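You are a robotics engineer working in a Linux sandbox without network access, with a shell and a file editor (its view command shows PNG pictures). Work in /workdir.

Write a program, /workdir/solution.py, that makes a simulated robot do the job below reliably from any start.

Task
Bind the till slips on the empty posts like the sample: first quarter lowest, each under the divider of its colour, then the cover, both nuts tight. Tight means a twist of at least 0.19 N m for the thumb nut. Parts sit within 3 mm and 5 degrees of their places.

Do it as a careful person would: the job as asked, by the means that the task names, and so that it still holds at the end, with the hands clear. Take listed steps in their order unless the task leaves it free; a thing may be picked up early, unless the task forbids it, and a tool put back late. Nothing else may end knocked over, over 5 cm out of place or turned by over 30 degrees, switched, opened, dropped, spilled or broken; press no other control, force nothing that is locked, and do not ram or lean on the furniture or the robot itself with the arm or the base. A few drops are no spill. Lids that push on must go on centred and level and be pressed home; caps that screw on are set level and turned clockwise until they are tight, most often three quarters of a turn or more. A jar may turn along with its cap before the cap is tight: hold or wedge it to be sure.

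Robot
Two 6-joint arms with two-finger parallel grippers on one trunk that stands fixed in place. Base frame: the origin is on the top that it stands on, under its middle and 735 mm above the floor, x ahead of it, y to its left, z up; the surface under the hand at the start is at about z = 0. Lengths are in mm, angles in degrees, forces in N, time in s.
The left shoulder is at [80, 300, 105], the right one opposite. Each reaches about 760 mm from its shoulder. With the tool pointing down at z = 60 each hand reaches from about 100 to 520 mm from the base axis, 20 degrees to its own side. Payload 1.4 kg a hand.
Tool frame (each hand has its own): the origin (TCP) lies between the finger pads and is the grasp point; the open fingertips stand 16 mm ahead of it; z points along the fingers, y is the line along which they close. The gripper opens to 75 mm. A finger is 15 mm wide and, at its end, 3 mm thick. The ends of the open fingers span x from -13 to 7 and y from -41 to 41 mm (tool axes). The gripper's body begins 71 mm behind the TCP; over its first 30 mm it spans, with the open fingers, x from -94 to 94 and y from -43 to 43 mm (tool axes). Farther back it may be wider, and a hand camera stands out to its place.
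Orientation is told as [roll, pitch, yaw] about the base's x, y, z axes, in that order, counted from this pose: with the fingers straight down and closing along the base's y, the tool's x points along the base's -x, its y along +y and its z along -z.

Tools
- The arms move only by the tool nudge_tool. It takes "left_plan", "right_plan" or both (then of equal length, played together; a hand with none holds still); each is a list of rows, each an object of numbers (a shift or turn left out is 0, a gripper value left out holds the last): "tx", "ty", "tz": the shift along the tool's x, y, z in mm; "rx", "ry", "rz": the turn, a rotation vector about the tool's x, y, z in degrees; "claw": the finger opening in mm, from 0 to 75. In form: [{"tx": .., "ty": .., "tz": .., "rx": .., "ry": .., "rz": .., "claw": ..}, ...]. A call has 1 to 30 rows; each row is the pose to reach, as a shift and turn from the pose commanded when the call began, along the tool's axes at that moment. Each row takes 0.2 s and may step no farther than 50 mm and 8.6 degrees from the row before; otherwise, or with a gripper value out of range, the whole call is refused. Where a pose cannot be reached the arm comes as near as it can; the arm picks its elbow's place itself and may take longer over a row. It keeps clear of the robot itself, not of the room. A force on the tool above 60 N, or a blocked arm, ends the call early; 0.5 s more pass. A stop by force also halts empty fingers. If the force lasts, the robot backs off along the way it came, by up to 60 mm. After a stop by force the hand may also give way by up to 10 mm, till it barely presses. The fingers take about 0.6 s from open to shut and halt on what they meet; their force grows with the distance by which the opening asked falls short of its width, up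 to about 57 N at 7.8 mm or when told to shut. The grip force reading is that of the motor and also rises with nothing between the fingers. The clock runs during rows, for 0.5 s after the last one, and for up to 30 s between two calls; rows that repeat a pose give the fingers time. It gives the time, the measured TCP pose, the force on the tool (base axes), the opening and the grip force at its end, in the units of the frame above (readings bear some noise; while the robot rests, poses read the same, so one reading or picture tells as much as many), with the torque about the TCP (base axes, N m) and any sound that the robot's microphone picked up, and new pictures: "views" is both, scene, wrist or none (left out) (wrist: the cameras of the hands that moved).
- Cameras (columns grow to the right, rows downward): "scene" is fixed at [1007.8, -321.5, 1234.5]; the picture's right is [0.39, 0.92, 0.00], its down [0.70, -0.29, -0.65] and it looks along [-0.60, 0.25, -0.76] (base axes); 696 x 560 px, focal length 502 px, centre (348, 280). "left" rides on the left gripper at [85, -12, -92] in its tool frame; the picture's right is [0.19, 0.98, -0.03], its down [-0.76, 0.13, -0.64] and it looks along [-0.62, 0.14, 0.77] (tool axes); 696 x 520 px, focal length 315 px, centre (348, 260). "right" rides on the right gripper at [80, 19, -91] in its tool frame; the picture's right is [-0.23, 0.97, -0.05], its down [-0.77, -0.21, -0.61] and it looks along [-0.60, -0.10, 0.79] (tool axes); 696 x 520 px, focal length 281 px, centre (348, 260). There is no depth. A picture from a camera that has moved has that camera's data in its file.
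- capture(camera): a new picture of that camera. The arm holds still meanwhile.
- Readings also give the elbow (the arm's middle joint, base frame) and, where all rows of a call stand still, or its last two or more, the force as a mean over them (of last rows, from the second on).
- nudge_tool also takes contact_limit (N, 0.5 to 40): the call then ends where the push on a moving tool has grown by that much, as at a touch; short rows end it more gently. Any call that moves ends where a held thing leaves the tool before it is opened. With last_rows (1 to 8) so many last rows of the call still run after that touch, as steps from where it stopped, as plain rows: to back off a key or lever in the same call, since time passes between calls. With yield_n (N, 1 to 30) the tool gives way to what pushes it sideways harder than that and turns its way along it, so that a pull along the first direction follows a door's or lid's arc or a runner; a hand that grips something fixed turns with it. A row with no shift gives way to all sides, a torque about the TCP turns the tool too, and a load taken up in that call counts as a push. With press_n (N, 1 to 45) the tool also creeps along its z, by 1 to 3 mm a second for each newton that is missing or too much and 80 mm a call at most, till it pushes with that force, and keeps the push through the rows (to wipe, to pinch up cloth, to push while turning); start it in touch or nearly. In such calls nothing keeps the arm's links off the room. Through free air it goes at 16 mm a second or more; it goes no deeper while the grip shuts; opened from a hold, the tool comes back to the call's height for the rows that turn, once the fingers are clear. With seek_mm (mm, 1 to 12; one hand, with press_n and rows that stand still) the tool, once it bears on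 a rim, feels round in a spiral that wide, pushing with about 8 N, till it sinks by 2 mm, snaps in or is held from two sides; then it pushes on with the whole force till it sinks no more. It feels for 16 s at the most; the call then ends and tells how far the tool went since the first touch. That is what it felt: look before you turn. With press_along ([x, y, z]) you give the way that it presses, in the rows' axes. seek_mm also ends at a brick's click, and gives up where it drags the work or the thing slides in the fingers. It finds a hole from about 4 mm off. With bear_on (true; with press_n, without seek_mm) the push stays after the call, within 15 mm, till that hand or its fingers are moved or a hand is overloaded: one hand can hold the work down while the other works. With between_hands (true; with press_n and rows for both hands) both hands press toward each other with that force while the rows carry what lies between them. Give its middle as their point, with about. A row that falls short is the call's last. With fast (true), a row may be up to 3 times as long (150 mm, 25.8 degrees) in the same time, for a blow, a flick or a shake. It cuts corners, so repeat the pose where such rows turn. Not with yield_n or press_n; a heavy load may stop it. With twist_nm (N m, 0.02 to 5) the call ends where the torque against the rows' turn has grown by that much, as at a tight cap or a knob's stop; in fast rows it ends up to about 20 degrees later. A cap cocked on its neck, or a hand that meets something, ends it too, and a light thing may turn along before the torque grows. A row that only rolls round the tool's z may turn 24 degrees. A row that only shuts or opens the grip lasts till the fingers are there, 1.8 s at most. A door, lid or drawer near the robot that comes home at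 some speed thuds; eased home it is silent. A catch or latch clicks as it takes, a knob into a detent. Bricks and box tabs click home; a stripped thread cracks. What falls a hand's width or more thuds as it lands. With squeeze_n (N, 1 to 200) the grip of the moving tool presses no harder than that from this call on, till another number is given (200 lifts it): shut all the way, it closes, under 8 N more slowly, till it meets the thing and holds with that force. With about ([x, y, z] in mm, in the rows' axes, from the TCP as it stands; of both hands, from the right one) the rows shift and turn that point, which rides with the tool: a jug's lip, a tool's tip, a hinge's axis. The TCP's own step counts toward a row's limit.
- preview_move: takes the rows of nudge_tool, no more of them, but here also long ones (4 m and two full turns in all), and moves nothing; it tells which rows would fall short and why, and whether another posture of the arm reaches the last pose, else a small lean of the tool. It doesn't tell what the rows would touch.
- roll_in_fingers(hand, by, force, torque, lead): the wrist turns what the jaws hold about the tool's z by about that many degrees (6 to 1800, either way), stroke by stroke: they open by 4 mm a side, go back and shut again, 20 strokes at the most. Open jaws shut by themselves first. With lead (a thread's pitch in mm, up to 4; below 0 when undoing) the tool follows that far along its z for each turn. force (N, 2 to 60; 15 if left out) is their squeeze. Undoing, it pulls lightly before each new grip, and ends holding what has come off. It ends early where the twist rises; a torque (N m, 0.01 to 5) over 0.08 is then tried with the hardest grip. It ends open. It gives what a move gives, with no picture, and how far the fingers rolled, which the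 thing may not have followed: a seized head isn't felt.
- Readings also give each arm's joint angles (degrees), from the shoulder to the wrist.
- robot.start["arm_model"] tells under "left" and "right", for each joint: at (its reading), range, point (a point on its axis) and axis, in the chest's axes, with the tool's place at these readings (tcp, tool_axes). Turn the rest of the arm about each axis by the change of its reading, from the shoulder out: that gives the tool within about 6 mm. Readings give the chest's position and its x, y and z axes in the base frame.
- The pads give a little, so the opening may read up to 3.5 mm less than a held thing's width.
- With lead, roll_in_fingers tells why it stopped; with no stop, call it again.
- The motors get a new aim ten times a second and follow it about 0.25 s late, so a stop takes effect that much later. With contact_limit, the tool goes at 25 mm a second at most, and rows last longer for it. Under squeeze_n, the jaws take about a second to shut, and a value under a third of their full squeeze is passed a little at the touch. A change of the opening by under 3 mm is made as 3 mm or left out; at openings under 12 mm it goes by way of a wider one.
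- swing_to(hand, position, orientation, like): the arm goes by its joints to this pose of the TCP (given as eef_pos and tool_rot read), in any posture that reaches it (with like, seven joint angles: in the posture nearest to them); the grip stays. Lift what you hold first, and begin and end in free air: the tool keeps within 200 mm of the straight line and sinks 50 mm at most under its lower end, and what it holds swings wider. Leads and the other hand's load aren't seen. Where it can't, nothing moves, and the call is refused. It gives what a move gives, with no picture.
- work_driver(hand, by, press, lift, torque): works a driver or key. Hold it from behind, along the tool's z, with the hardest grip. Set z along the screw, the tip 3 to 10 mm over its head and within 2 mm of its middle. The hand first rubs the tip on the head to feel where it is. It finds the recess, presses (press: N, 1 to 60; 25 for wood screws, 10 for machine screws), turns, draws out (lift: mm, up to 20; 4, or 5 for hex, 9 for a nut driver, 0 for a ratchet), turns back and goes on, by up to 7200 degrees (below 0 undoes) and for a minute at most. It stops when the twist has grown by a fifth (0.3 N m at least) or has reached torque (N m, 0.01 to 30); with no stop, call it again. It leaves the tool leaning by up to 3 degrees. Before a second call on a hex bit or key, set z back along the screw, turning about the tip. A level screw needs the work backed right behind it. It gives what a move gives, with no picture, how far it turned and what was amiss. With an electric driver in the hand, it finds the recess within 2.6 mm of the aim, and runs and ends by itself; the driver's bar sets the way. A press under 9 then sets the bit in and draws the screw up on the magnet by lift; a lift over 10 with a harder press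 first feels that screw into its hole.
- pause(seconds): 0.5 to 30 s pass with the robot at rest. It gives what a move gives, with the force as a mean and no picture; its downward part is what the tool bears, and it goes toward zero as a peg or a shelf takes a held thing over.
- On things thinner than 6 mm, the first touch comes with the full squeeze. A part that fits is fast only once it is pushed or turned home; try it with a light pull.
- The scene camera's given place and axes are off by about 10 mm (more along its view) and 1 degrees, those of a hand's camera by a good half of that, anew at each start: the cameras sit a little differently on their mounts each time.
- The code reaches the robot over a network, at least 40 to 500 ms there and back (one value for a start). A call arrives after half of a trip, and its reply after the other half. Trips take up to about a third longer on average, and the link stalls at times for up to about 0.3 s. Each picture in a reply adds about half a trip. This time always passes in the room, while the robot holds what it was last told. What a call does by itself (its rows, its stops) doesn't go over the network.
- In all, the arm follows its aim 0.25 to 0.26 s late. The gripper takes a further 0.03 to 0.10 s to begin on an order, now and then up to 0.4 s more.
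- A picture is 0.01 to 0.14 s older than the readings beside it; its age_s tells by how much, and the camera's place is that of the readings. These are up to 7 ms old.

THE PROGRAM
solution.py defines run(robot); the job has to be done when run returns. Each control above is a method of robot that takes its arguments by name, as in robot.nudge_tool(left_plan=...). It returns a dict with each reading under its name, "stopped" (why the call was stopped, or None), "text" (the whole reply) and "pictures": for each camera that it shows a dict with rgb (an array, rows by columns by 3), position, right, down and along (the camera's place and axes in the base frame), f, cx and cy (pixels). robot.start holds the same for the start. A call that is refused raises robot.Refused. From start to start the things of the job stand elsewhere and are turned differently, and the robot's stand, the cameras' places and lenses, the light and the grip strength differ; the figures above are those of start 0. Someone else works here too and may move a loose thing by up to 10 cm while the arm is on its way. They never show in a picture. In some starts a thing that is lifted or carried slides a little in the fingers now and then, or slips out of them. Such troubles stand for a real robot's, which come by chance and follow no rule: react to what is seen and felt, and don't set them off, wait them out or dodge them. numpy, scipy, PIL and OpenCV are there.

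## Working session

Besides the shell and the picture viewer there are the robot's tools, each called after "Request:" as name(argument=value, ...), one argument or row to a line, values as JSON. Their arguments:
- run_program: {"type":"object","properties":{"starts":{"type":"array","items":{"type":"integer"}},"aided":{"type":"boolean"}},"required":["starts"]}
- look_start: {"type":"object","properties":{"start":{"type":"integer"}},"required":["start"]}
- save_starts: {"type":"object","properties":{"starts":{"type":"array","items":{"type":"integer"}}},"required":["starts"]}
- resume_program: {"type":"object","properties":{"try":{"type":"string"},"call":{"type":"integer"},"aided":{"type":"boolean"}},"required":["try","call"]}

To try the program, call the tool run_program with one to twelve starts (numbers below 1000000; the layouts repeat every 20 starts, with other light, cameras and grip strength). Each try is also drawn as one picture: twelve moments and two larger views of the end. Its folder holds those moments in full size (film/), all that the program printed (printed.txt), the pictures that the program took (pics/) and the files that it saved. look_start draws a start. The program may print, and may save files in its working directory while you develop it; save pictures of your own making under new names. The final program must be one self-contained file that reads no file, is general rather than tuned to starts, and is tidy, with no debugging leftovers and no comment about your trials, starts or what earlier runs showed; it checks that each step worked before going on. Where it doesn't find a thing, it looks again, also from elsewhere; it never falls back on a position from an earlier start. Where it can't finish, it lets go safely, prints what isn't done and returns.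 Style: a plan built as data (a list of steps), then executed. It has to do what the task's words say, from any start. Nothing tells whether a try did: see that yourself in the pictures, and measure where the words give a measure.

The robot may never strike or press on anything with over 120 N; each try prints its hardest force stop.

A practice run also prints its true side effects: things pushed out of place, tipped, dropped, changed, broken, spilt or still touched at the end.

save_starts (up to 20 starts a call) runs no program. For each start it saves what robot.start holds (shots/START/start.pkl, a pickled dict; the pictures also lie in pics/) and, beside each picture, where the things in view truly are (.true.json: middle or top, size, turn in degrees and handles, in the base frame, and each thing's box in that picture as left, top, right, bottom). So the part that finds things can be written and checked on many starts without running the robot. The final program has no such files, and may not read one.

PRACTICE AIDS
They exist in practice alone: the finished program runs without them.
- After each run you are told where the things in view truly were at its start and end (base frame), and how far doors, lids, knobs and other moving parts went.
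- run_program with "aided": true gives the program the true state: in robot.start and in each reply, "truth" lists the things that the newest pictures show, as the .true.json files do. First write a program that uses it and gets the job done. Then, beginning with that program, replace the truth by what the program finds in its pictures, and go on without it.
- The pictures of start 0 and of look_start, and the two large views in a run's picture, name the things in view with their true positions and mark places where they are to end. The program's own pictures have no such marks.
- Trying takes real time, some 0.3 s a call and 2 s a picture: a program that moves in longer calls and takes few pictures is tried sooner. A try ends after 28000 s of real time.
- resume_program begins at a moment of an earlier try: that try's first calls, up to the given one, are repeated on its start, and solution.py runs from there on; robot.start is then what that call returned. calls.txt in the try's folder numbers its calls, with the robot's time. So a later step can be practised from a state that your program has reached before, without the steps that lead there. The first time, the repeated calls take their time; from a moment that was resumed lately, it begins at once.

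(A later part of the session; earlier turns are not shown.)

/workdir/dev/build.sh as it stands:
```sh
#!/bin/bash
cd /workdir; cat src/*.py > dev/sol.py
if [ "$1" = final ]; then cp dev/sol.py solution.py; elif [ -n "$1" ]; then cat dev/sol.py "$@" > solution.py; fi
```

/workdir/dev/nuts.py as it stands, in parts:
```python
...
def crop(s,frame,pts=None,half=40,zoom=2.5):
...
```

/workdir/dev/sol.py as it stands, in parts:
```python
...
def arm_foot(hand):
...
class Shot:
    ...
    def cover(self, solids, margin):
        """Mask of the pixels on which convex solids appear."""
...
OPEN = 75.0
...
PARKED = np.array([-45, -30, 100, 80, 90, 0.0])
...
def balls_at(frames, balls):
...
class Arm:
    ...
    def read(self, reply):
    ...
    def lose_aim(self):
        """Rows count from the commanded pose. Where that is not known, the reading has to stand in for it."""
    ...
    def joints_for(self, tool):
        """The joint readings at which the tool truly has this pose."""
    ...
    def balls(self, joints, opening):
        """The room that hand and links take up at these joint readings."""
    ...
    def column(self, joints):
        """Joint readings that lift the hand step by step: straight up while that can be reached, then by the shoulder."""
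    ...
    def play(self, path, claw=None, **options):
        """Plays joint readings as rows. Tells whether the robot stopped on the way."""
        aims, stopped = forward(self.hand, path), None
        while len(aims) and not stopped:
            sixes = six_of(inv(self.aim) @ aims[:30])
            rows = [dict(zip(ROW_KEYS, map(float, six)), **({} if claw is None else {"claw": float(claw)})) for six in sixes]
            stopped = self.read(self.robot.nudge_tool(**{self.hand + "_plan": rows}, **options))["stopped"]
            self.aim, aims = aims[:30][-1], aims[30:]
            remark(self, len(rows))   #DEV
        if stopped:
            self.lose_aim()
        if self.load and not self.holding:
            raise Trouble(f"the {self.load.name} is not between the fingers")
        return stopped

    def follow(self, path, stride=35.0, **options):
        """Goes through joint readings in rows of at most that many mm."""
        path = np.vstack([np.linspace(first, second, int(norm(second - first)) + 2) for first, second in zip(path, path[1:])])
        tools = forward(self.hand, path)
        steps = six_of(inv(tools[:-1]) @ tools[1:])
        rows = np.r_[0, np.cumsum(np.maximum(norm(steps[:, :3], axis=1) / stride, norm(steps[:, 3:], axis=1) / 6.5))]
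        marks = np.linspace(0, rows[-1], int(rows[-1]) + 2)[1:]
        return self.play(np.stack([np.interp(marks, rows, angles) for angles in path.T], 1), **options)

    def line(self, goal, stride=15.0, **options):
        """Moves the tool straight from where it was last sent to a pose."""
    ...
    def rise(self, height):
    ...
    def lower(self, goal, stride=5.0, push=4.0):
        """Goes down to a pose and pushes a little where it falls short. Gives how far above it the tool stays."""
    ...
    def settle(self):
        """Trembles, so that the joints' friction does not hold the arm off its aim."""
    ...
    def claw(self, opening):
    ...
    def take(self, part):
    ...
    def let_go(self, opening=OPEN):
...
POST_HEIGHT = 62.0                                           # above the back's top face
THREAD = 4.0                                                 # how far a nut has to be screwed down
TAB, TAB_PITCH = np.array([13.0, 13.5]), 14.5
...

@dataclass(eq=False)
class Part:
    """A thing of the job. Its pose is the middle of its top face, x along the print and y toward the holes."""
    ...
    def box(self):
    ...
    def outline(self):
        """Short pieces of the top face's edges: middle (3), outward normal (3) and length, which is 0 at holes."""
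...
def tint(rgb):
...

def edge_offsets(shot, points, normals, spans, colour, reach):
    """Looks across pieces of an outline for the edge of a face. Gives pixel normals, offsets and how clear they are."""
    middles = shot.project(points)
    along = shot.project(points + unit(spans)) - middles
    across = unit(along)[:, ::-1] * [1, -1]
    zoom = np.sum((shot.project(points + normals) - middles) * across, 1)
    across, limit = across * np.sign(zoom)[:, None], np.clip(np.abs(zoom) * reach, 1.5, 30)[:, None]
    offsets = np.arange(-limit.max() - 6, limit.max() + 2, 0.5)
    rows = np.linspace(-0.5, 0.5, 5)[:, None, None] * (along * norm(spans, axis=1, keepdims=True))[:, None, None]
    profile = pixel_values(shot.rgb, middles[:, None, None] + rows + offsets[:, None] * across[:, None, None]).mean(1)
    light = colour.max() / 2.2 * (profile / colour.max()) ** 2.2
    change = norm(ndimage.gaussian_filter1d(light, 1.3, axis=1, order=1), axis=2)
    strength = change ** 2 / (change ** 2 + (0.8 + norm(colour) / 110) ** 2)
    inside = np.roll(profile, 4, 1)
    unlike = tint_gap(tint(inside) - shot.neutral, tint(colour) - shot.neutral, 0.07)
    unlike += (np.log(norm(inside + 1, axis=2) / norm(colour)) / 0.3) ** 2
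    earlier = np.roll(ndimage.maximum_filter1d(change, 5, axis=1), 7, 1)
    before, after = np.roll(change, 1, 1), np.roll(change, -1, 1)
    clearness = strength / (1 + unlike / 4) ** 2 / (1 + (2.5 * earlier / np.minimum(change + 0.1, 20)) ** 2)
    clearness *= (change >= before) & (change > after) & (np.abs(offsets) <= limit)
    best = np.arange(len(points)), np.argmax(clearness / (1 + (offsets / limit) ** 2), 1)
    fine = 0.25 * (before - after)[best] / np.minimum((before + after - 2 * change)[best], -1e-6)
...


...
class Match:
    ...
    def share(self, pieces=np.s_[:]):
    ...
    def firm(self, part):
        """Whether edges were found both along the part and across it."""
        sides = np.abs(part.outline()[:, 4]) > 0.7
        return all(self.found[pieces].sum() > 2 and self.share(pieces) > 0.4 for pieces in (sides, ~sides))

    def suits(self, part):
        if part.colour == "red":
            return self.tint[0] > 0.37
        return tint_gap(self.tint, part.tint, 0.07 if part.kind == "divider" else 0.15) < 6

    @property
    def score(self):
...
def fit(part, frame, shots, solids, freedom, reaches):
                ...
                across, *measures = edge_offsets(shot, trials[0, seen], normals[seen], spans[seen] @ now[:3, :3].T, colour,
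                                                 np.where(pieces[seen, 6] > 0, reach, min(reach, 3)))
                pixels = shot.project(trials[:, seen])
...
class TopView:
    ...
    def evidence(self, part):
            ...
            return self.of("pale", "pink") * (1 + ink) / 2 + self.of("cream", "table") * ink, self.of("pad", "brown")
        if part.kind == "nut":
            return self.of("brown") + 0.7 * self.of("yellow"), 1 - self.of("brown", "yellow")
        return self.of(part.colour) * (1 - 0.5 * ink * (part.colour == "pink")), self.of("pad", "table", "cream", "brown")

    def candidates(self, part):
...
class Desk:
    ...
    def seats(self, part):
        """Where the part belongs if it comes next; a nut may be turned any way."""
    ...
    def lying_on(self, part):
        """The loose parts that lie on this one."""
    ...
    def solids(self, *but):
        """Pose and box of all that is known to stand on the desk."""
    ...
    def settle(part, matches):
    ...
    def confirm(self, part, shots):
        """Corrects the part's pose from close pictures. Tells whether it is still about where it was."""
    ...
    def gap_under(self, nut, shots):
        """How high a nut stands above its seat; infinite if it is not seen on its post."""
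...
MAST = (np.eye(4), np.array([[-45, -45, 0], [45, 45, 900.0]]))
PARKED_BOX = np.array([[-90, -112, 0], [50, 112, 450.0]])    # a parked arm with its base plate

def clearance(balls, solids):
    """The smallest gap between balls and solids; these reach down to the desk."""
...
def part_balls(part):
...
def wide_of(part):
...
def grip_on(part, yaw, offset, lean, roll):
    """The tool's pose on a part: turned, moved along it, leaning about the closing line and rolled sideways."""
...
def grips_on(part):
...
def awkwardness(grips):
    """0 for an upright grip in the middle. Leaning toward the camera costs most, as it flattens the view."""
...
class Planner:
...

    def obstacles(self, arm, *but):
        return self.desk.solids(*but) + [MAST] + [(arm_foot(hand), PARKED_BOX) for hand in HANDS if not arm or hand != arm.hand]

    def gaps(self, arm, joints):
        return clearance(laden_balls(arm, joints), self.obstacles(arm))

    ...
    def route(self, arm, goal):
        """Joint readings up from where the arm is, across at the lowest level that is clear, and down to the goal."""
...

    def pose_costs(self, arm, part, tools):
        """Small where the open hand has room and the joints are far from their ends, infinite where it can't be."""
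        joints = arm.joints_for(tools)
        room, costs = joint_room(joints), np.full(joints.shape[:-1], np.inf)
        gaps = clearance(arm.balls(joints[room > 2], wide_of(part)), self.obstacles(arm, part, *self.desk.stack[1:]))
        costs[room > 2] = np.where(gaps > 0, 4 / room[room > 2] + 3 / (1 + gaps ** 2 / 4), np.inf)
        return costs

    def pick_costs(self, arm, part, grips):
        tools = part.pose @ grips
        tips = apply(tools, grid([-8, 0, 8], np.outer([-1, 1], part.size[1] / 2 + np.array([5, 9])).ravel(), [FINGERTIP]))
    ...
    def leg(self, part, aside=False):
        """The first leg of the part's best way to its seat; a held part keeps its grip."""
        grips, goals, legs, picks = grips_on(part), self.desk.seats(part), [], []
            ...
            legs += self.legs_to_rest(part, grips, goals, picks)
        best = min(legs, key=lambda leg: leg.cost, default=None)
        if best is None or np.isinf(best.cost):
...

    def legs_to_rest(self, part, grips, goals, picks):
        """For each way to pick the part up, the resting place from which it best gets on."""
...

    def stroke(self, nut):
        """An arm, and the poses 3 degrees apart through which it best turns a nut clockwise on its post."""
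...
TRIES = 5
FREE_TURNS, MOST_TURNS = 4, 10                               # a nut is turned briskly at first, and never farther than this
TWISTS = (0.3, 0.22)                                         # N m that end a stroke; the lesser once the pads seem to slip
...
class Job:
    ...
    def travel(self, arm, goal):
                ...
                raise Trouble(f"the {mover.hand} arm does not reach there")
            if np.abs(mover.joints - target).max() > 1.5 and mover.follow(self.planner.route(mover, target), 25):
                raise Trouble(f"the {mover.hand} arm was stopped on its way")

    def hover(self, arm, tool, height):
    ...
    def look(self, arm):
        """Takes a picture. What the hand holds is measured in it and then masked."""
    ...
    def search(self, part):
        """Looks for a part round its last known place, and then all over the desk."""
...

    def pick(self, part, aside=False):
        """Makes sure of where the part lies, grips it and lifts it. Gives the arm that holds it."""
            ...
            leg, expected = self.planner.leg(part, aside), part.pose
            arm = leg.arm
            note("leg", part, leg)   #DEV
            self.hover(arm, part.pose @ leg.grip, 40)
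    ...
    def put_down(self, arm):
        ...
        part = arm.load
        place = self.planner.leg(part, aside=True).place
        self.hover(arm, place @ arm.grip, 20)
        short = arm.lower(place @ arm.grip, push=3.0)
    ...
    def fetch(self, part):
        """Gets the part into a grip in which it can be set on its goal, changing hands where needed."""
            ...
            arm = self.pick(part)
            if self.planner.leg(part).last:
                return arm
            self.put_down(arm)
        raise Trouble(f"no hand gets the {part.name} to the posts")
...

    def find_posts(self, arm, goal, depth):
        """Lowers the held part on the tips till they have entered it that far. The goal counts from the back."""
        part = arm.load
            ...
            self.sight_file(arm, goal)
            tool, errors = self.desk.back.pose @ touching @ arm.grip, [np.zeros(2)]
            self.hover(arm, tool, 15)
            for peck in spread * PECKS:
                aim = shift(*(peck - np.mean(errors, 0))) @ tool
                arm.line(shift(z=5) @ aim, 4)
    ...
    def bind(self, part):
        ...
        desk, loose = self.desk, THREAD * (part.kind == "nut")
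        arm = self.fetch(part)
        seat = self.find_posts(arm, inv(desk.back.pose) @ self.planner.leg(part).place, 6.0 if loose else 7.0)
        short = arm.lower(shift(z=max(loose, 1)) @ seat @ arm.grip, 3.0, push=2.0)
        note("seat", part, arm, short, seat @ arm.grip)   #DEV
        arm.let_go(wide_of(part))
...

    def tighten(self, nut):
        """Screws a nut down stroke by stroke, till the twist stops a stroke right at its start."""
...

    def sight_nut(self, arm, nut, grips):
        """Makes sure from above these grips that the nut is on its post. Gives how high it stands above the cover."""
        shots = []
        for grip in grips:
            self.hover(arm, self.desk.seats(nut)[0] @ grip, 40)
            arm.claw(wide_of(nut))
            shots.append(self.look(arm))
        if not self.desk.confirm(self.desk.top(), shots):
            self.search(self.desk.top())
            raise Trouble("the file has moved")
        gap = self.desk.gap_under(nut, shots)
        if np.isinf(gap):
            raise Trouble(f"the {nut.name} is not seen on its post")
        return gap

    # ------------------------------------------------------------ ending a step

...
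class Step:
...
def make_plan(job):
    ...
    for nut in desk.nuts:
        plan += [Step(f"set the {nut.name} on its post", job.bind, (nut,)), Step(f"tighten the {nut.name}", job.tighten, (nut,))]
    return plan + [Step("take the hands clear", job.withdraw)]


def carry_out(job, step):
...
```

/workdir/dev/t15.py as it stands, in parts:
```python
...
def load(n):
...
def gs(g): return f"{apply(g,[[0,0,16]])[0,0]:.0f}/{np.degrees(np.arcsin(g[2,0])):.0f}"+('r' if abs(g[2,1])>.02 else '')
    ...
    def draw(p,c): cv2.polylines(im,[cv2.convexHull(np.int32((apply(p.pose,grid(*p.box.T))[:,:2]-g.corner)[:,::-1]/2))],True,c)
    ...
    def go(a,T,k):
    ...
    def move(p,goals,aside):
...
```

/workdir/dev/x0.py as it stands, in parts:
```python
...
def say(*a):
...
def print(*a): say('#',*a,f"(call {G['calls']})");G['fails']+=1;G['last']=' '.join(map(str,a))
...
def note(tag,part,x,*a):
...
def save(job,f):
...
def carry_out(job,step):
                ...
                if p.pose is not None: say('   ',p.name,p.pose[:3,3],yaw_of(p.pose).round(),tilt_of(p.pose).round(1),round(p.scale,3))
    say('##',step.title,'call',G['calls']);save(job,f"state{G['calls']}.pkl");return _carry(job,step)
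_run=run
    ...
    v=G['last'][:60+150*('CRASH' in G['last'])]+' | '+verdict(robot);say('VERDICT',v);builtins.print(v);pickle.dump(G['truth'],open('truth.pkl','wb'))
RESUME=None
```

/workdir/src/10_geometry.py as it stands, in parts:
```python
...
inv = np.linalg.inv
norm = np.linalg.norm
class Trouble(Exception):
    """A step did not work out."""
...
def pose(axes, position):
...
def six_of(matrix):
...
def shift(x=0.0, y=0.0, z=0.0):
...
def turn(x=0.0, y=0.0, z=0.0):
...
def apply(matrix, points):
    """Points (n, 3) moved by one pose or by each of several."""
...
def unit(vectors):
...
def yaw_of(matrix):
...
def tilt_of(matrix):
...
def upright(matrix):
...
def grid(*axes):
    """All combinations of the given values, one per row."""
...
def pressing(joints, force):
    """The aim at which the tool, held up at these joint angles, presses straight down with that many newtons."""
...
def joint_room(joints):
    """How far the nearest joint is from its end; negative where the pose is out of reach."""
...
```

```bash
cd /workdir && cat > dev/ed.py <<'EOF'
g,c,a,v,d,p,j=['/workdir/src/'+n+'.py' for n in '10_geometry 20_calibration 30_arm 40_vision 50_desk 55_planning 60_job'.split()]
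def sub(f,x,y,n=1):
    s=open(f).read();assert s.count(x)>=1,(f,x);assert n!=1 or s.count(x)==1,('many',x);open(f,'w').write(s.replace(x,y))
def between(f,x,y,new):
    s=open(f).read();i=s.index(x);k=s.index(y,i+1) if y else len(s);open(f,'w').write(s[:i]+new+s[k:])
EOF
cd dev && python3 - <<'EOF'
from ed import *
# vision: nuts are glossy
sub(v,'spans, colour, reach):','spans, colour, gloss, reach):')
sub(v,'(1 + unlike / 4) ** 2 /','(1 + unlike / 4 / gloss ** 2) ** 2 /')
sub(v,'''                                                 np.where(pieces[seen, 6] > 0''','''                                                 3 if part.kind == "nut" else 1, np.where(pieces[seen, 6] > 0''')
sub(v,'''        sides = np.abs(part.outline()[:, 4]) > 0.7
''','''        if part.kind == "nut":
            return self.found.sum() > 5 and self.share() > 0.42 and self.suits(part)
        sides = np.abs(part.outline()[:, 4]) > 0.7
''')
sub(v,'''        if part.colour == "red":
            return self.tint[0] > 0.37
''','''        if part.colour == "red":
            return self.tint[0] > 0.37
        if part.kind == "nut":
            return self.tint[0] > -0.1 and self.tint.sum() < 0.15
''')
# arm
sub(a,'''        if stopped:
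            self.lose_aim()
''','''        if stopped:
            self.lose_aim()
''')
sub(a,'''            stopped = self.read(self.robot.nudge_tool(**{self.hand + "_plan": rows}, **options))["stopped"]
''','''            reply = self.read(self.robot.nudge_tool(**{self.hand + "_plan": rows}, **options))
            stopped = reply["stopped"] or "out of reach" in reply["text"]
''')
sub(a,'''stride, norm(steps[:, 3:], axis=1) / 6.5''','''stride, norm(steps[:, 3:], axis=1) / 7.5''')
# planner
between(p,'    def obstacles(','    def gaps(','''    def obstacles(self, arm, *but):
        arms = [(arm_foot(other.hand), FOOT_BOX if other is arm else PARKED_BOX) for other in self.arms]
        return self.desk.solids(*but) + [MAST] + arms

''')
sub(p,'''PARKED_BOX =''','''FOOT_BOX = np.array([[-60, -60, 0], [60, 60, 150.0]])
NEAREST = 160.0                                              # a tool stays this far from its own arm's foot
PARKED_BOX =''')
between(p,'    def pose_costs(','    def pick_costs(','''    def pose_costs(self, arm, part, tools):
        """Small where the hand, open for the part or else shut, has room and the joints are far from their ends."""
        joints = arm.joints_for(tools)
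        room = np.minimum(joint_room(joints), (norm((tools - arm_foot(arm.hand))[..., :2, 3], axis=-1) - NEAREST) / 4)
        costs, obstacles = np.full(room.shape, np.inf), self.obstacles(arm, part, *self.desk.stack[1:])
        gaps = clearance(arm.balls(joints[room > 2], wide_of(part) if part else 0), obstacles)
        costs[room > 2] = np.where(gaps > 0, 4 / room[room > 2] + 3 / (1 + gaps ** 2 / 4), np.inf)
        return costs

''')
sub(p,'''        """The first leg of the part's best way to its seat; a held part keeps its grip."""''','''        """The first leg of the part's best way to its seat, or None if no hand gets at it. A held part keeps its grip."""''')
between(p,'        best = min(legs','    def legs_to_rest','''        return min([leg for leg in legs if np.isfinite(leg.cost)], key=lambda leg: leg.cost, default=None)

''')
between(p,'    def stroke(',None,'''    def shove(self, part):
        """An arm, and the poses between which its shut fingers push a part to where it is easier to grip."""
        options, grips = [], grips_on(part)
        yaws, leans = grid(np.arange(0, 360, 15), np.arange(-49, 50, 7)).T
        for side in turn(z=np.arange(0, 360, 45 if part.kind == "nut" else 90)):
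            edge = upright(part.pose) @ side @ shift(apply(inv(side), grid(*part.box.T))[:, 0].max())
            starts, ends = (edge @ shift(out) @ grip_on(part, yaws, 0, leans, 0) for out in (22, 10 - SHOVE))
            place = edge @ shift(-SHOVE) @ inv(edge) @ part.pose
            onward = min(min((self.pose_costs(arm, part, place @ grips) + awkwardness(grips)).min(),
                             30 + abs(norm((place - arm_foot(arm.hand))[:2, 3]) - 350) / 4) for arm in self.arms)
            onward += 15 * (clearance(balls_at(place, part_balls(part)), self.obstacles(None, part)) < 0)
            for arm in self.arms:
                totals = onward + self.pose_costs(arm, None, starts) + np.abs(leans) / 10
                totals[joint_room(arm.joints_for(ends)) < 2] = np.inf
                options.append((totals.min(), arm, starts[totals.argmin()], ends[totals.argmin()]))
        return cheapest(options, f"no hand can get at the {part.name}")

    def stroke(self, nut):
        """An arm, and the grips 2 degrees apart through which it best turns a nut clockwise on its post."""
        options = []
        for arm, lean in product(self.arms, np.arange(-21, 22, 7)):
            grips = shift(z=2) @ grip_on(nut, -np.arange(0, 570, 2), 0, lean, 0)
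            tools = self.desk.seats(nut)[0] @ grips
            costs = self.pose_costs(arm, nut, tools)
            costs[joint_room(pressing(np.nan_to_num(arm.joints_for(tools)), PRESSES[-1])) < 0] = np.inf
            for count in (105, 89, 69, 49, 33, 17):
                totals = np.lib.stride_tricks.sliding_window_view(costs, count).mean(1) + 150 / count + abs(lean) / 5
                options.append((totals.min(), arm, grips[totals.argmin():][:count]))
        return cheapest(options, f"no hand can turn the {nut.name}")

''')
sub(p,'''@dataclass
class Leg:''','''def cheapest(options, complaint):
    cost, *choice = min(options, key=lambda option: option[0])
    if np.isinf(cost):
        raise Trouble(complaint)
    return choice


@dataclass
class Leg:''')
between(p,'PRESS = ','MAST = ','''SHOVE = 45.0                                                 # how far a part is pushed that cannot be gripped where it lies
PRESSES = (14.0, 24.0, 32.0)                                 # newtons on a nut, so that the file does not turn with it
''')
# job
sub(j,'''            if np.abs(mover.joints - target).max() > 1.5 and mover.follow(self.planner.route(mover, target), 25):
                raise Trouble(f"the {mover.hand} arm was stopped on its way")
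''','''            if np.abs(mover.joints - target).max() > 1.5:
                mover.follow(self.planner.route(mover, target), 25 if mover.load else 35)
            if np.abs(mover.joints - target).max() > 4:
                mover.lose_aim()
                raise Trouble(f"the {mover.hand} arm did not get where it was sent")
''')
sub(j,'''            arm = leg.arm
''','''            if not leg:
                self.shove(part)
                continue
            arm = leg.arm
''')
sub(j,'''    def pick(self''','''    def shove(self, part):
        arm, start, end = self.planner.shove(part)
        self.hover(arm, start, 30)
        arm.claw(0)
        arm.settle()
        short = arm.lower(start)
        note("shove", part, arm, short, start)   #DEV
        arm.line(end, 5)
        arm.rise(40)
        arm.claw(OPEN)
        self.search(part)

    def pick(self''')
sub(j,'''        place = self.planner.leg(part, aside=True).place
''','''        leg = self.planner.leg(part, aside=True)
        if not leg:
            raise Trouble(f"there is no room to lay the {part.name} down")
        place = leg.place
''')
sub(j,'''            if self.planner.leg(part).last:
                return arm
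''','''            leg = self.planner.leg(part)
            if leg and leg.last:
                return arm, inv(self.desk.back.pose) @ leg.place
''')
sub(j,'''    def find_posts(self, arm, goal, depth):
        """Lowers the held part on the tips till they have entered it that far.''','''    def find_posts(self, arm, goal, depth=8.0):
        """Lowers the held part on the tips till they enter it.''')
sub(j,'''touching @ arm.grip, [np.zeros(2)]''','''touching @ arm.grip, []''')
sub(j,'''peck - np.mean(errors, 0)))''','''peck - np.sum(errors, 0) / (len(errors) + 0.3)))''')
sub(j,'''        arm = self.fetch(part)
        seat = self.find_posts(arm, inv(desk.back.pose) @ self.planner.leg(part).place, 6.0 if loose else 7.0)
        short = arm.lower(shift(z=max(loose, 1)) @ seat @ arm.grip, 3.0, push=2.0)
''','''        arm, goal = self.fetch(part)
        seat = self.find_posts(arm, goal)
        short = arm.lower(shift(z=max(loose, 1)) @ seat @ arm.grip, 3.0)
''')
sub(v,'THREAD = 4.0 ','THREAD = 5.0 ')
between(j,'FREE_TURNS, ','PECKS = ','''SNUG, TIGHT, TIGHT_ENOUGH = 0.15, 0.3, 0.22                  # N m; the last is for pads that slip before TIGHT is reached
''')
between(j,'    def tighten(','    def sight_nut(','''    def twist(self, arm, nut, path, press, limit):
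        """Grips a nut, turns it through joint readings and lets go. Gives the angle and whether the twist rose to the limit."""
        arm.take(nut)
        arm.follow([path[0], pressing(path[0], press)], 10)
        start = arm.tool
        arm.play(pressing(path[1:], press), twist_nm=limit)
        angle, stopped = norm(six_of(inv(start) @ arm.tool)[3:]), bool(arm.reply["stopped"])
        say("    stroke", press, limit, round(angle), stopped, arm.reply[arm.hand + "_ft_torque"], arm.reply[arm.hand + "_ft_force"], (arm.tool - self.desk.seats(nut)[0])[:3, 3], arm.opening, "call", G["calls"])   #DEV
        if not stopped:
            arm.follow([pressing(path[-1], press), path[-1]], 15)
        arm.let_go(wide_of(nut) + 6)
        nut.pose = self.desk.seats(nut)[0]
        return angle, stopped

    def run_down(self, nut):
        """Turns a nut in long strokes till it begins to bear on the cover."""
        arm, grips = self.planner.stroke(nut)
        self.sight_nut(arm, nut, grips[:1])
        path = self.approach_nut(arm, nut, grips[::4])
        for _ in range(int(10 * 180 / len(grips))):
            if self.twist(arm, nut, path, PRESSES[0], SNUG)[1]:
                break
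            arm.play(path[-2::-1])
        if self.sight_nut(arm, nut, grips[[len(grips) // 2, 0]]) > THREAD / 2:
            raise Trouble(f"the {nut.name} has not come down to the cover")

    def tighten(self, nut):
        """Turns a nut slowly till the twist ends a stroke at its very start. Presses harder if the file turns along."""
        press = PRESSES[1]
        for stroke in range(20):
            arm, grips = self.planner.stroke(nut)
            before = self.desk.back.pose
            path = self.approach_nut(arm, nut, grips[:23])
            angle, stopped = self.twist(arm, nut, path, press, TIGHT if stroke < 12 else TIGHT_ENOUGH)
            self.sight_nut(arm, nut, grips[:1])
            spun = abs(yaw_of(inv(before) @ self.desk.back.pose))
            if stopped and angle - spun < 12:
                return
            if spun > 4:
                press = PRESSES[2]
        raise Trouble(f"the {nut.name} does not get tight")

    def approach_nut(self, arm, nut, grips):
        """Takes the open hand down to the first of these grips. Gives the joint readings of them all."""
        tools = self.desk.seats(nut)[0] @ grips
        self.hover(arm, tools[0], 20)
        arm.settle()
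        arm.follow(arm.column(arm.joints_for(tools[0]))[4::-1], 6)
        return arm.joints_for(tools)

''')
between(j,'    def sight_nut(','    # ------------------------------------------------------------ ending','''    def sight_nut(self, arm, nut, grips):
        """Makes sure from above these grips that the nut is on its post. Gives how high it stands above the cover."""
        for _ in range(3):
            shots = []
            for grip in grips:
                self.hover(arm, self.desk.seats(nut)[0] @ grip, 40)
                shots.append(self.look(arm))
            if self.desk.confirm(self.desk.cover, shots):
                break
            self.search(self.desk.cover)
        gap = self.desk.gap_under(nut, shots)
        if np.isinf(gap):
            raise Trouble(f"the {nut.name} is not seen on its post")
        return gap

''')
sub(j,'''        plan += [Step(f"set the {nut.name} on its post", job.bind, (nut,)), Step(f"tighten the {nut.name}", job.tighten, (nut,))]
''','''        plan += [Step(f"set the {nut.name} on its post", job.bind, (nut,)),
                 Step(f"run the {nut.name} down", job.run_down, (nut,)),
                 Step(f"tighten the {nut.name}", job.tighten, (nut,))]
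''')
sub('/workdir/dev/x0.py',"    say('##',","    if step.title.startswith(SKIP): return True\n    say('##',")
sub('/workdir/dev/x0.py',"RESUME=None","RESUME=None;SKIP=()")
EOF
cd /workdir; dev/build.sh; cat dev/t15.py; time python3 dev/t11.py | cut -c1-130
```

```text
import sys,pickle,time,os,traceback;sys.path.insert(0,'/workdir/dev')
os.environ['OMP_NUM_THREADS']='1';os.environ['OPENBLAS_NUM_THREADS']='1'
from sol import *
from mont import mont
cv2.setNumThreads(1)
def load(n):
    _,e,truth=pickle.load(open(f'/workdir/dev/cal/{n}.pkl','rb'));d,_=pickle.load(open(f'/workdir/dev/cal/desk{n}.pkl','rb'))
    d.stack=[d.back];d.map_ground();arms=[]
    for h in HANDS:
        a=Arm.__new__(Arm);a.hand=h;a.errors=reseated(h,e[h],d.change);a.load=a.grip=None;a.opening=75;a.aim=forward(h,PARKED);arms.append(a)
    return d,arms,Planner(d,arms)
def gs(g): return f"{apply(g,[[0,0,16]])[0,0]:.0f}/{np.degrees(np.arcsin(g[2,0])):.0f}"+('r' if abs(g[2,1])>.02 else '')
def one(n):
    d,arms,P=load(n);out=f'{n}';g=d.ground;t=time.time()
    im=(np.dstack([g.of('rough'),g.of('inner')*.4,g.of('padded')*.6])*255).astype(np.uint8)
    def draw(p,c): cv2.polylines(im,[cv2.convexHull(np.int32((apply(p.pose,grid(*p.box.T))[:,:2]-g.corner)[:,::-1]/2))],True,c)
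    for p in d.parts: draw(p,(255,255,255))
    def go(a,T,k):
        q=a.column(a.joints_for(T))[k];P.route(a,q);a.aim=forward(a.hand,q)
    def move(p,goals,aside):
        nonlocal out
        for o in d.lying_on(p): move(o,d.seat(o)[None],True)
        out+=' | '+p.name[0]+p.kind[0].upper()+'*'*aside
        for k in range(4):
            L=P.leg(p,goals,aside);a=L.arm;out+=f" {a.hand[0].upper()}{gs(L.grip)}"+(f"({L.cost:.0f})" if L.cost>8 else '')
            go(a,p.pose@L.grip,0);a.load,a.grip=p,L.grip;go(a,L.place@L.grip,14 if L.last else 0);a.load=None
            p.pose=L.place
            if not L.last: draw(p,(255,255,0))
            if L.last or aside: return
    for p in [x for pair in zip(d.bundles,d.dividers) for x in pair]+[d.cover]:
        try: move(p,d.seat(p)[None],False)
        except Trouble as x: out+=f' !!{x}';arms[0].load=arms[1].load=None
        p.pose=d.seat(p);d.stack.append(p)
    for p,h in zip(d.nuts,HOLES):
        try: move(p,d.seat(p)@shift(*h*p.scale)@turn(z=np.arange(0,360,15)),False)
        except Trouble as x: out+=f' !!{x}';arms[0].load=arms[1].load=None
    return out.replace('-0','0').replace('0/0','')+f' t={time.time()-t:.0f}',im[:,120:680]
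if __name__=='__main__':
    from multiprocessing import Pool
    ns=list(map(int,sys.argv[1:])) or list(range(100,120));R=Pool(2).map(one,ns)
    for o,_ in R: print(o)
    mont([r[1] for r in R],'/workdir/v/a.png',4,.68,ns)
100 t=21 scale 0.990 true 0.993 minshare 0.64 
101 t=22 scale 0.961 true 0.959 minshare 0.61 
102 t=22 scale 1.029 true 1.034 minshare 0.58 
103 t=21 scale 0.938 true 0.939 minshare 0.59 
104 t=23 scale 1.058 true 1.061 minshare 0.67 
105 t=23 scale 1.033 true 1.034 minshare 0.66 
    green bundle [-0.  -1.8  0.7] yaw -0.2 tilt 0.0 share 0.97
106 t=22 scale 1.064 true 1.068 minshare 0.62 
107 t=22 scale 0.972 true 0.973 minshare 0.63 
108 t=22 scale 0.949 true 0.953 minshare 0.64 
109 t=22 scale 1.048 true 1.054 minshare 0.60 
110 t=21 scale 1.072 true 1.068 minshare 0.62 
111 t=20 scale 0.946 true 0.946 minshare 0.60 
112 t=22 scale 1.011 true 1.014 minshare 0.64 
113 t=20 scale 0.932 true 0.932 minshare 0.61 
114 t=22 scale 1.037 true 1.041 minshare 0.65 
115 t=21 scale 0.984 true 0.980 minshare 0.61 
    green bundle [-0.   0.3  1.7] yaw 0.0 tilt 0.9 share 0.95
116 t=21 scale 1.060 true 1.061 minshare 0.61 
    yellow bundle [-0.3 -1.7  1.8] yaw -0.0 tilt 0.9 share 1.00
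    green bundle [-1.  -0.8  2. ] yaw -0.3 tilt 0.1 share 1.00
    pink bundle [-0.3 -1.1  1.8] yaw 0.0 tilt 0.9 share 1.00
    second nut [-0.7 -0.4  1.5] yaw 2.0 tilt 0.4 share 0.86
117 t=21 scale 0.981 true 0.980 minshare 0.57 
118 t=22 scale 1.064 true 1.068 minshare 0.52 
119 t=20 scale 0.954 true 0.953 minshare 0.60 
    green divider [ 0.8 -1.9  0.9] yaw 0.0 tilt 0.1 share 0.96
    green bundle [-0.5  2.  -0.6] yaw -0.6 tilt 0.1 share 0.98
real	4m7.124s
user	7m13.196s
sys	0m11.430s
```

```bash
cd /workdir/dev && python3 - <<'EOF'
from ed import *
t='/workdir/dev/t15.py'
between(t,'    def move(','    return out.replace','''    def move(p,aside):
        nonlocal out
        for o in d.lying_on(p): move(o,True)
        out+=' | '+p.name[0]+p.kind[0].upper()+'*'*aside
        for k in range(4):
            L=P.leg(p,aside)
            if not L or (n==103 and p.name=='pink bundle' and k==0):
                a,s,e=P.shove(p);out+=f" SHOVE {a.hand} {s[:3,3].round()} {e[:3,3].round()} lean {180-tilt_of(s):.0f} {a.joints_for(s).round()}";go(a,s,6);p.pose=shift(*unit((e-s)[:3,3])*40)@p.pose;continue
            a=L.arm;out+=f" {a.hand[0].upper()}{gs(L.grip)}"+(f"({L.cost:.0f})" if L.cost>8 else '')
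            go(a,p.pose@L.grip,0);a.load,a.grip,p.held=p,L.grip,True;go(a,L.place@L.grip,14 if L.last else 0);a.load=None;p.held=False
            p.pose=L.place
            if not L.last: draw(p,(255,255,0))
            if L.last or aside: return
    for p in [x for pair in zip(d.bundles,d.dividers) for x in pair]+[d.cover]+d.nuts:
        try: move(p,False)
        except Trouble as x: out+=f' !!{x}';arms[0].load=arms[1].load=None
        p.pose=d.seats(p)[0];d.stack.append(p)
        if p.kind=='nut':
            try: a,G=P.stroke(p);out+=f" S{a.hand[0]}{len(G)}/{180-tilt_of(G[0]):.0f}"
            except Trouble as x: out+=f' !!{x}'
''')
EOF
cd /workdir; time python3 dev/t15.py | sed 's/ | /|/g'
```

```text
100|yB L0/-7(41) !!the left arm finds no free way|yD SHOVE left [119. -79.  23.] [172. -58.  23.] lean 0 [82. 36. 77. 65. 91.  0.] !!the left arm finds no free way|gB L0/14(41) !!the left arm finds no free way|gD L48/0(44) !!the left arm finds no free way|bB L(41) !!the left arm finds no free way|bD R0/28(45) !!the right arm finds no free way|pB L16/0(39) !!the left arm finds no free way|pD L0/7(39) !!the left arm finds no free way|cC L0/-21(43) !!the left arm finds no free way|fN L0/7(39) !!the left arm finds no free way !!no hand can turn the first nut|sN L0/7(39) !!the left arm finds no free way !!no hand can turn the second nut t=12
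101|yB L(40) !!the left arm finds no free way|yD L15/14(40) !!the left arm finds no free way|gB L-15/-14(43) !!the left arm finds no free way|gD L-15/28(41) !!the left arm finds no free way|bB L-15/0(42) !!the left arm finds no free way|bD R-15/-28(43) !!the right arm finds no free way|pB L(40) !!the left arm finds no free way|pD L-15/0(41) !!the left arm finds no free way|cC R15/-28(42) !!the right arm finds no free way|fN L0/7(39) !!the left arm finds no free way !!no hand can turn the first nut|sN L0/7(39) !!the left arm finds no free way !!no hand can turn the second nut t=11
102|yB L16/7(12) !!the left arm finds no free way|yD L-16/21(13) !!the left arm finds no free way|gB L16/-7(12) !!the left arm finds no free way|gD L-16/-14(14) !!the left arm finds no free way|bB L33/0(12) !!the left arm finds no free way|bD L16/35(15) !!the left arm finds no free way|pB L(12) !!the left arm finds no free way|pD L-49/7(9) !!the left arm finds no free way|cC L33/-14(13) !!the left arm finds no free way|fN L0/14(37) !!the left arm finds no free way !!no hand can turn the first nut|sN L0/7(40) !!the left arm finds no free way !!no hand can turn the second nut t=12
103|yB L0/7(41) !!the left arm finds no free way|yD L-15/0(41) !!the left arm finds no free way|gB L-15/0(41) !!the left arm finds no free way|gD R-15/-28(11) !!the right arm finds no free way|bB L15/0(41) !!the left arm finds no free way|bD R15/-7(42) !!the right arm finds no free way|pB SHOVE left [578. 538.  20.] [525. 518.  20.] lean 28 [-25.  59.  43.  50.  89.  -3.] !!the left arm finds no free way|pD L-15/7(41) !!the left arm finds no free way|cC R15/-14(41) !!the right arm finds no free way|fN L0/14(38) !!the left arm finds no free way Sr33/21|sN L0/7(38) !!the left arm finds no free way !!no hand can turn the second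 nut t=13
104|gD* R-34/28(52) !!the right arm finds no free way|yD L0/21(50) !!the left arm finds no free way|gB L17/14(49) !!the left arm finds no free way|gD R-34/28(52) !!the right arm finds no free way|bB L(39) !!the left arm finds no free way|bD R-17/-35(48) !!the right arm finds no free way|pB L-17/0(41) !!the left arm finds no free way|pD L0/7(39) !!the left arm finds no free way|cC L34/-14(43) !!the left arm finds no free way|fN L(37) !!the left arm finds no free way !!no hand can turn the first nut|sN L0/7(40) !!the left arm finds no free way !!no hand can turn the second nut t=12
105|yB L(68) !!the left arm finds no free way|yD R-17/-7(45) !!the right arm finds no free way|gB L33/28(48) !!the left arm finds no free way|gD R-17/-7(46) !!the right arm finds no free way|bB L0/-7(44) !!the left arm finds no free way|bD R66/-42(30) !!the right arm finds no free way|pB R33/-21(41) !!the right arm finds no free way|pD L0/42(14) !!the left arm finds no free way|cC R0/-14(44) !!the right arm finds no free way|fN L0/7 !!the left arm finds no free way Sl17/0|sN L0/7 !!the left arm finds no free way Sl17/7 t=12
106|gD* SHOVE left [441.  80.  25.] [386.  68.  25.] lean 0 [24. 48. 61. 72. 89. 53.] !!the left arm finds no free way|yD L-17/0(68) !!the left arm finds no free way|gB L17/-7(69) !!the left arm finds no free way|gD L0/14(71) !!the left arm finds no free way|bB L0/7(65) !!the left arm finds no free way|bD R-17/-21(48) !!the right arm finds no free way|pB L0/7(61) !!the left arm finds no free way|pD L34/14(41) !!the left arm finds no free way|cC R(48) !!the right arm finds no free way|fN R0/-35(41) !!the right arm finds no free way !!no hand can turn the first nut|sN L(38) !!the left arm finds no free way !!no hand can turn the second nut t=11
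107|yB L16/0(46) !!the left arm finds no free way|pD* L16/14(46) !!the left arm finds no free way|gB L16/0(45) !!the left arm finds no free way|gD R16/-28(10) !!the right arm finds no free way|bB R16/-28(11) !!the right arm finds no free way|bD R-62/42(61) !!the right arm finds no free way|pB L0/7(39) !!the left arm finds no free way|pD L0/14(41) !!the left arm finds no free way|cC R16/-28(13) !!the right arm finds no free way|fN L0/7(37) !!the left arm finds no free way !!no hand can turn the first nut|sN L0/7(37) !!the left arm finds no free way Sr33/21 t=12
108|yB L0/-7 !!the left arm finds no free way|yD L15/0 !!the left arm finds no free way|gB L0/28(9) !!the left arm finds no free way|gD L0/-28(13) !!the left arm finds no free way|bB L0/-14 !!the left arm finds no free way|bD L-30/7(8) !!the left arm finds no free way|pB L0/21(8) !!the left arm finds no free way|pD L !!the left arm finds no free way|cC L0/21(9) !!the left arm finds no free way|fN L0/7 !!the left arm finds no free way Sl49/0|sN R0/-28(39) !!the right arm finds no free way !!no hand can turn the second nut t=13
109|yB L(43) !!the left arm finds no free way|yD R-17/7(41) !!the right arm finds no free way|gB L17/0(41) !!the left arm finds no free way|gD R(44) !!the right arm finds no free way|bB R-17/-14(42) !!the right arm finds no free way|bD L0/14(40) !!the left arm finds no free way|pB SHOVE left [457. 623.  19.] [461. 567.  19.] lean 0 [-42.  59.  40.  79.  91. 107.] !!the left arm finds no free way|pD L34/-7(44) !!the left arm finds no free way|cC R0/-7(42) !!the right arm finds no free way|fN L0/7(38) !!the left arm finds no free way !!no hand can turn the first nut|sN L(43) !!the left arm finds no free way !!no hand can turn the second nut t=12
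110|yB L0/-7(40) !!the left arm finds no free way|yD R0/14(41) !!the right arm finds no free way|gB R-17/-7(39) !!the right arm finds no free way|gD R17/35(9) !!the right arm finds no free way|bB L0/-7(40) !!the left arm finds no free way|bD R-17/14(42) !!the right arm finds no free way|pB L-17/0(40) !!the left arm finds no free way|pD R-51/21(45) !!the right arm finds no free way|cC R0/-7(39) !!the right arm finds no free way|fN L0/14(38) !!the left arm finds no free way !!no hand can turn the first nut|sN L0/-42(41) !!the left arm finds no free way !!no hand can turn the second nut t=13
111|yB L0/-7(39) !!the left arm finds no free way|yD R-45/21(10) !!the right arm finds no free way|gB L0/-7(39) !!the left arm finds no free way|gD R-15/-7(8) !!the right arm finds no free way|bB R !!the right arm finds no free way|bD L-15/-14 !!the left arm finds no free way|pB L-15/-14 !!the left arm finds no free way|pD R-15/28(9) !!the right arm finds no free way|cC R-15/7 !!the right arm finds no free way|fN R0/14(13) !!the right arm finds no free way Sl105/7|sN R !!the right arm finds no free way Sr49/7 t=10
112|yB L16/7r(55) !!the left arm finds no free way|yD R-16/-14(43) !!the right arm finds no free way|gD* R65/-35(48) !!the right arm finds no free way|gD R65/-35(47) !!the right arm finds no free way|bB L0/-7(54) !!the left arm finds no free way|bD R-32/-42(23) !!the right arm finds no free way|pB L16/-7(46) !!the left arm finds no free way|pD L-49/0(42) !!the left arm finds no free way|cC L16/0(41) !!the left arm finds no free way|fN L0/14(39) !!the left arm finds no free way !!no hand can turn the first nut|sN L(38) !!the left arm finds no free way !!no hand can turn the second nut t=10
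113|yB R0/7 !!the right arm finds no free way|yD R-60/28(11) !!the right arm finds no free way|gB L0/7(40) !!the left arm finds no free way|gD R0/7(40) !!the right arm finds no free way|bB L0/-7(38) !!the left arm finds no free way|bD L15/-7 !!the left arm finds no free way|pB L0/-7 !!the left arm finds no free way|pD R0/35(12) !!the right arm finds no free way|cC R15/0 !!the right arm finds no free way|fN R0/14(39) !!the right arm finds no free way Sl49/14|sN R0/21 !!the right arm finds no free way Sl33/0 t=12
114|yB L0/7(9) !!the left arm finds no free way|bD* L-17/-14(10) !!the left arm finds no free way|gB L17/-28(11) !!the left arm finds no free way|gD R5(45) !!the right arm finds no free way|bB L-33/-7 !!the left arm finds no free way|bD L-17/-14(10) !!the left arm finds no free way|pB L-17/14(9) !!the left arm finds no free way|pD L-17/-14(9) !!the left arm finds no free way|cC L33/-28(12) !!the left arm finds no free way|fN L0/28(38) !!the left arm finds no free way Sl69/7|sN R0/14(37) !!the right arm finds no free way Sr33/21 t=15
115|yB L(44) !!the left arm finds no free way|pD* SHOVE right [ 295. -331.   26.] [ 252. -369.   26.] lean 35 [  3.  36.  97.  86. 104. -20.] !!the right arm finds no free way|gB L(44) !!the left arm finds no free way|gD R31/-7(46) !!the right arm finds no free way|bB L0/-7 !!the left arm finds no free way|bD L0/-7 !!the left arm finds no free way|pB L63/-28(22) !!the left arm finds no free way|pD SHOVE left [ 187. -286.   24.] [ 225. -329.   24.] lean 49 [ 77.  46.  74.  11.  74. -17.] !!the left arm finds no free way|cC R-31/-7(46) !!the right arm finds no free way|fN L0/7 !!the left arm finds no free way Sl69/14|sN L0/7 !!the left arm finds no free way Sl17/0 t=8
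116|yB SHOVE left [493. 449.  19.] [436. 452.  19.] lean 0 [-16.  46.  66.  71.  90. -88.] !!the left arm finds no free way|yD R-17/14(26) !!the right arm finds no free way|gB L51/42(57) !!the left arm finds no free way|gD R-17/42(14) !!the right arm finds no free way|bB R0/-14(13) !!the right arm finds no free way|bD R-17/28 !!the right arm finds no free way|pB L0/14(39) !!the left arm finds no free way|pD L0/7(11) !!the left arm finds no free way|cC R-17/0(13) !!the right arm finds no free way|fN L0/42(41) !!the left arm finds no free way Sr49/21|sN L0/28(40) !!the left arm finds no free way !!no hand can turn the second nut t=10
117|yB R31/-35(16) !!the right arm finds no free way|yD L0/7(12) !!the left arm finds no free way|gB L16/-7(42) !!the left arm finds no free way|gD R0/21(15) !!the right arm finds no free way|bB L16/-7(11) !!the left arm finds no free way|bD R16/42(23) !!the right arm finds no free way|pB L0/7(11) !!the left arm finds no free way|pD R-31/35(14) !!the right arm finds no free way|cC R0/7(11) !!the right arm finds no free way|fN R0/7 !!the right arm finds no free way Sr49/14|sN R0/-21(37) !!the right arm finds no free way !!no hand can turn the second nut t=10
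118|yB SHOVE left [537. 222.  19.] [480. 222.  19.] lean 0 [ 4. 52. 52. 74. 89. 95.] !!the left arm finds no free way|yD R17/42(55) !!the right arm finds no free way|gB L-34/-7 !!the left arm finds no free way|gD SHOVE right [ 501. -165.   28.] [ 498. -222.   28.] lean 0 [ 23.  45.  63.  70.  92. -98.] !!the right arm finds no free way|bB L-34/-7 !!the left arm finds no free way|bD L-34/-7 !!the left arm finds no free way|pB L0/-35(31) !!the left arm finds no free way|pD R-34/28(46) !!the right arm finds no free way|cC R17/0(43) !!the right arm finds no free way|fN L !!the left arm finds no free way Sl49/7|sN R0/7(38) !!the right arm finds no free way !!no hand can turn the second nut t=10
119|yB R31/-14(41) !!the right arm finds no free way|yD L31/14(42) !!the left arm finds no free way|gB L15/7(43) !!the left arm finds no free way|gD R15/14(43) !!the right arm finds no free way|bB L-15/0(42) !!the left arm finds no free way|bD R-15/-14(40) !!the right arm finds no free way|pB L0/7(40) !!the left arm finds no free way|pD L0/21(40) !!the left arm finds no free way|cC R(42) !!the right arm finds no free way|fN L0/7(37) !!the left arm finds no free way !!no hand can turn the first nut|sN L0/7(38) !!the left arm finds no free way !!no hand can turn the second nut t=11
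real	2m2.192s
user	3m44.388s
sys	0m5.191s
```

```bash
cd /workdir/dev && python3 - <<'EOF'
from t15 import *
np.set_printoptions(precision=0,suppress=True)
d,arms,P=load(100);a=arms[0]
B=a.balls(PARKED,75);print(B[-9:]);print([float(clearance(B,[o]).round()) for o in P.obstacles(a)][-4:],FOOT_BOX)
EOF
```

```text
[[ 15. 258. 238.  48.]
 [ -4. 239. 284.  48.]
 [-22. 220. 329.  48.]
 [  6. 251. 357.  48.]
 [ 34. 282. 385.  48.]
 [ 63. 312. 414.  48.]
 [ 91. 343. 442.  48.]
 [120. 374. 470.  48.]
 [146. 400. 406.  48.]]
[99.0, 99.0, -48.0, 99.0] [[-60. -60.   0.]
 [ 60.  60. 150.]]
```

```bash
cd /workdir; sed -i 's/\[60, 60, 150.0\]/[60, 60, 45.0]/' src/55_planning.py; dev/build.sh; python3 dev/t15.py > /tmp/o.txt; python3 - <<'EOF'
import re
for l in open('/tmp/o.txt'):
    x=l.strip().split(' | ');print(x[0],'|'.join(s for s in x[1:] if re.search(r'!!|SHOVE|\((1[5-9]|[2-9]\d)\)|N',s)))
EOF
```

```text
100 fN L Sl105/0|sN L Sl105/0 t=3
101 fN L Sl105/0|sN L Sl105/0 t=3
102 fN L Sl105/0|sN L Sl105/0 t=4
103 pB SHOVE left [578. 538.  20.] [525. 518.  20.] lean 28 [-25.  59.  43.  50.  89.  -3.] L0/7|fN L Sl105/0|sN L Sl105/0 t=4
104 fN L Sl105/0|sN L Sl105/0 t=7
105 fN L Sl105/0|sN L Sl105/0 t=4
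106 gD* SHOVE left [441.  80.  25.] [386.  68.  25.] lean 0 [23. 39. 76. 66. 89. 97.] L-51/7(48)|yB R0/-7(28) L17/0|gB L17/-7(22) L|gD R-51/-14(26) !!the right arm finds no free way|bB L0/-7(22) L|fN L Sl105/0|sN L Sl105/0 t=7
107 fN L Sl105/0|sN L Sl105/0 t=3
108 fN L Sl105/0|sN R0/-28 L Sl105/0 t=11
109 fN L Sl105/0|sN L Sl105/0 t=6
110 fN L0/21 L Sl105/0|sN L0/-42(8) L Sl105/0 t=12
111 fN R Sr105/0|sN R Sr105/7 t=3
112 fN L Sl105/0|sN L Sl105/0 t=3
113 fN R Sr105/0|sN R0/21 R Sr105/0 t=6
114 fN L0/28(38) L0/7 Sl69/7|sN R0/14 L Sl105/0 t=13
115 fN R Sr105/0|sN L Sl105/0 t=5
116 fN L Sl105/0|sN L Sl105/0 t=5
117 fN L Sl105/0|sN R0/21 L Sl105/0 t=7
118 fN R Sr105/0|sN R Sl105/0 t=4
119 fN L Sl105/0|sN L Sl105/0 t=3
```

```bash
cd /workdir; python3 dev/t15.py 106 114 >/dev/null; cp v/a.png v/b.png; python3 dev/t11.py 106 114 > /dev/null; python3 - <<'EOF'
from PIL import Image
a=Image.open('/workdir/v/a.png');b=Image.open('/workdir/v/b.png');b=b.crop((0,0,b.width//2,b.height)).resize((1120,315))
o=Image.new('RGB',(1280,630));o.paste(a,(0,0));o.paste(b.crop((0,0,560,315)),(80,315));o.paste(b.crop((560,0,1120,315)),(720,315));o.save('/workdir/v/a.png')
EOF
```

```text
(no output)
```

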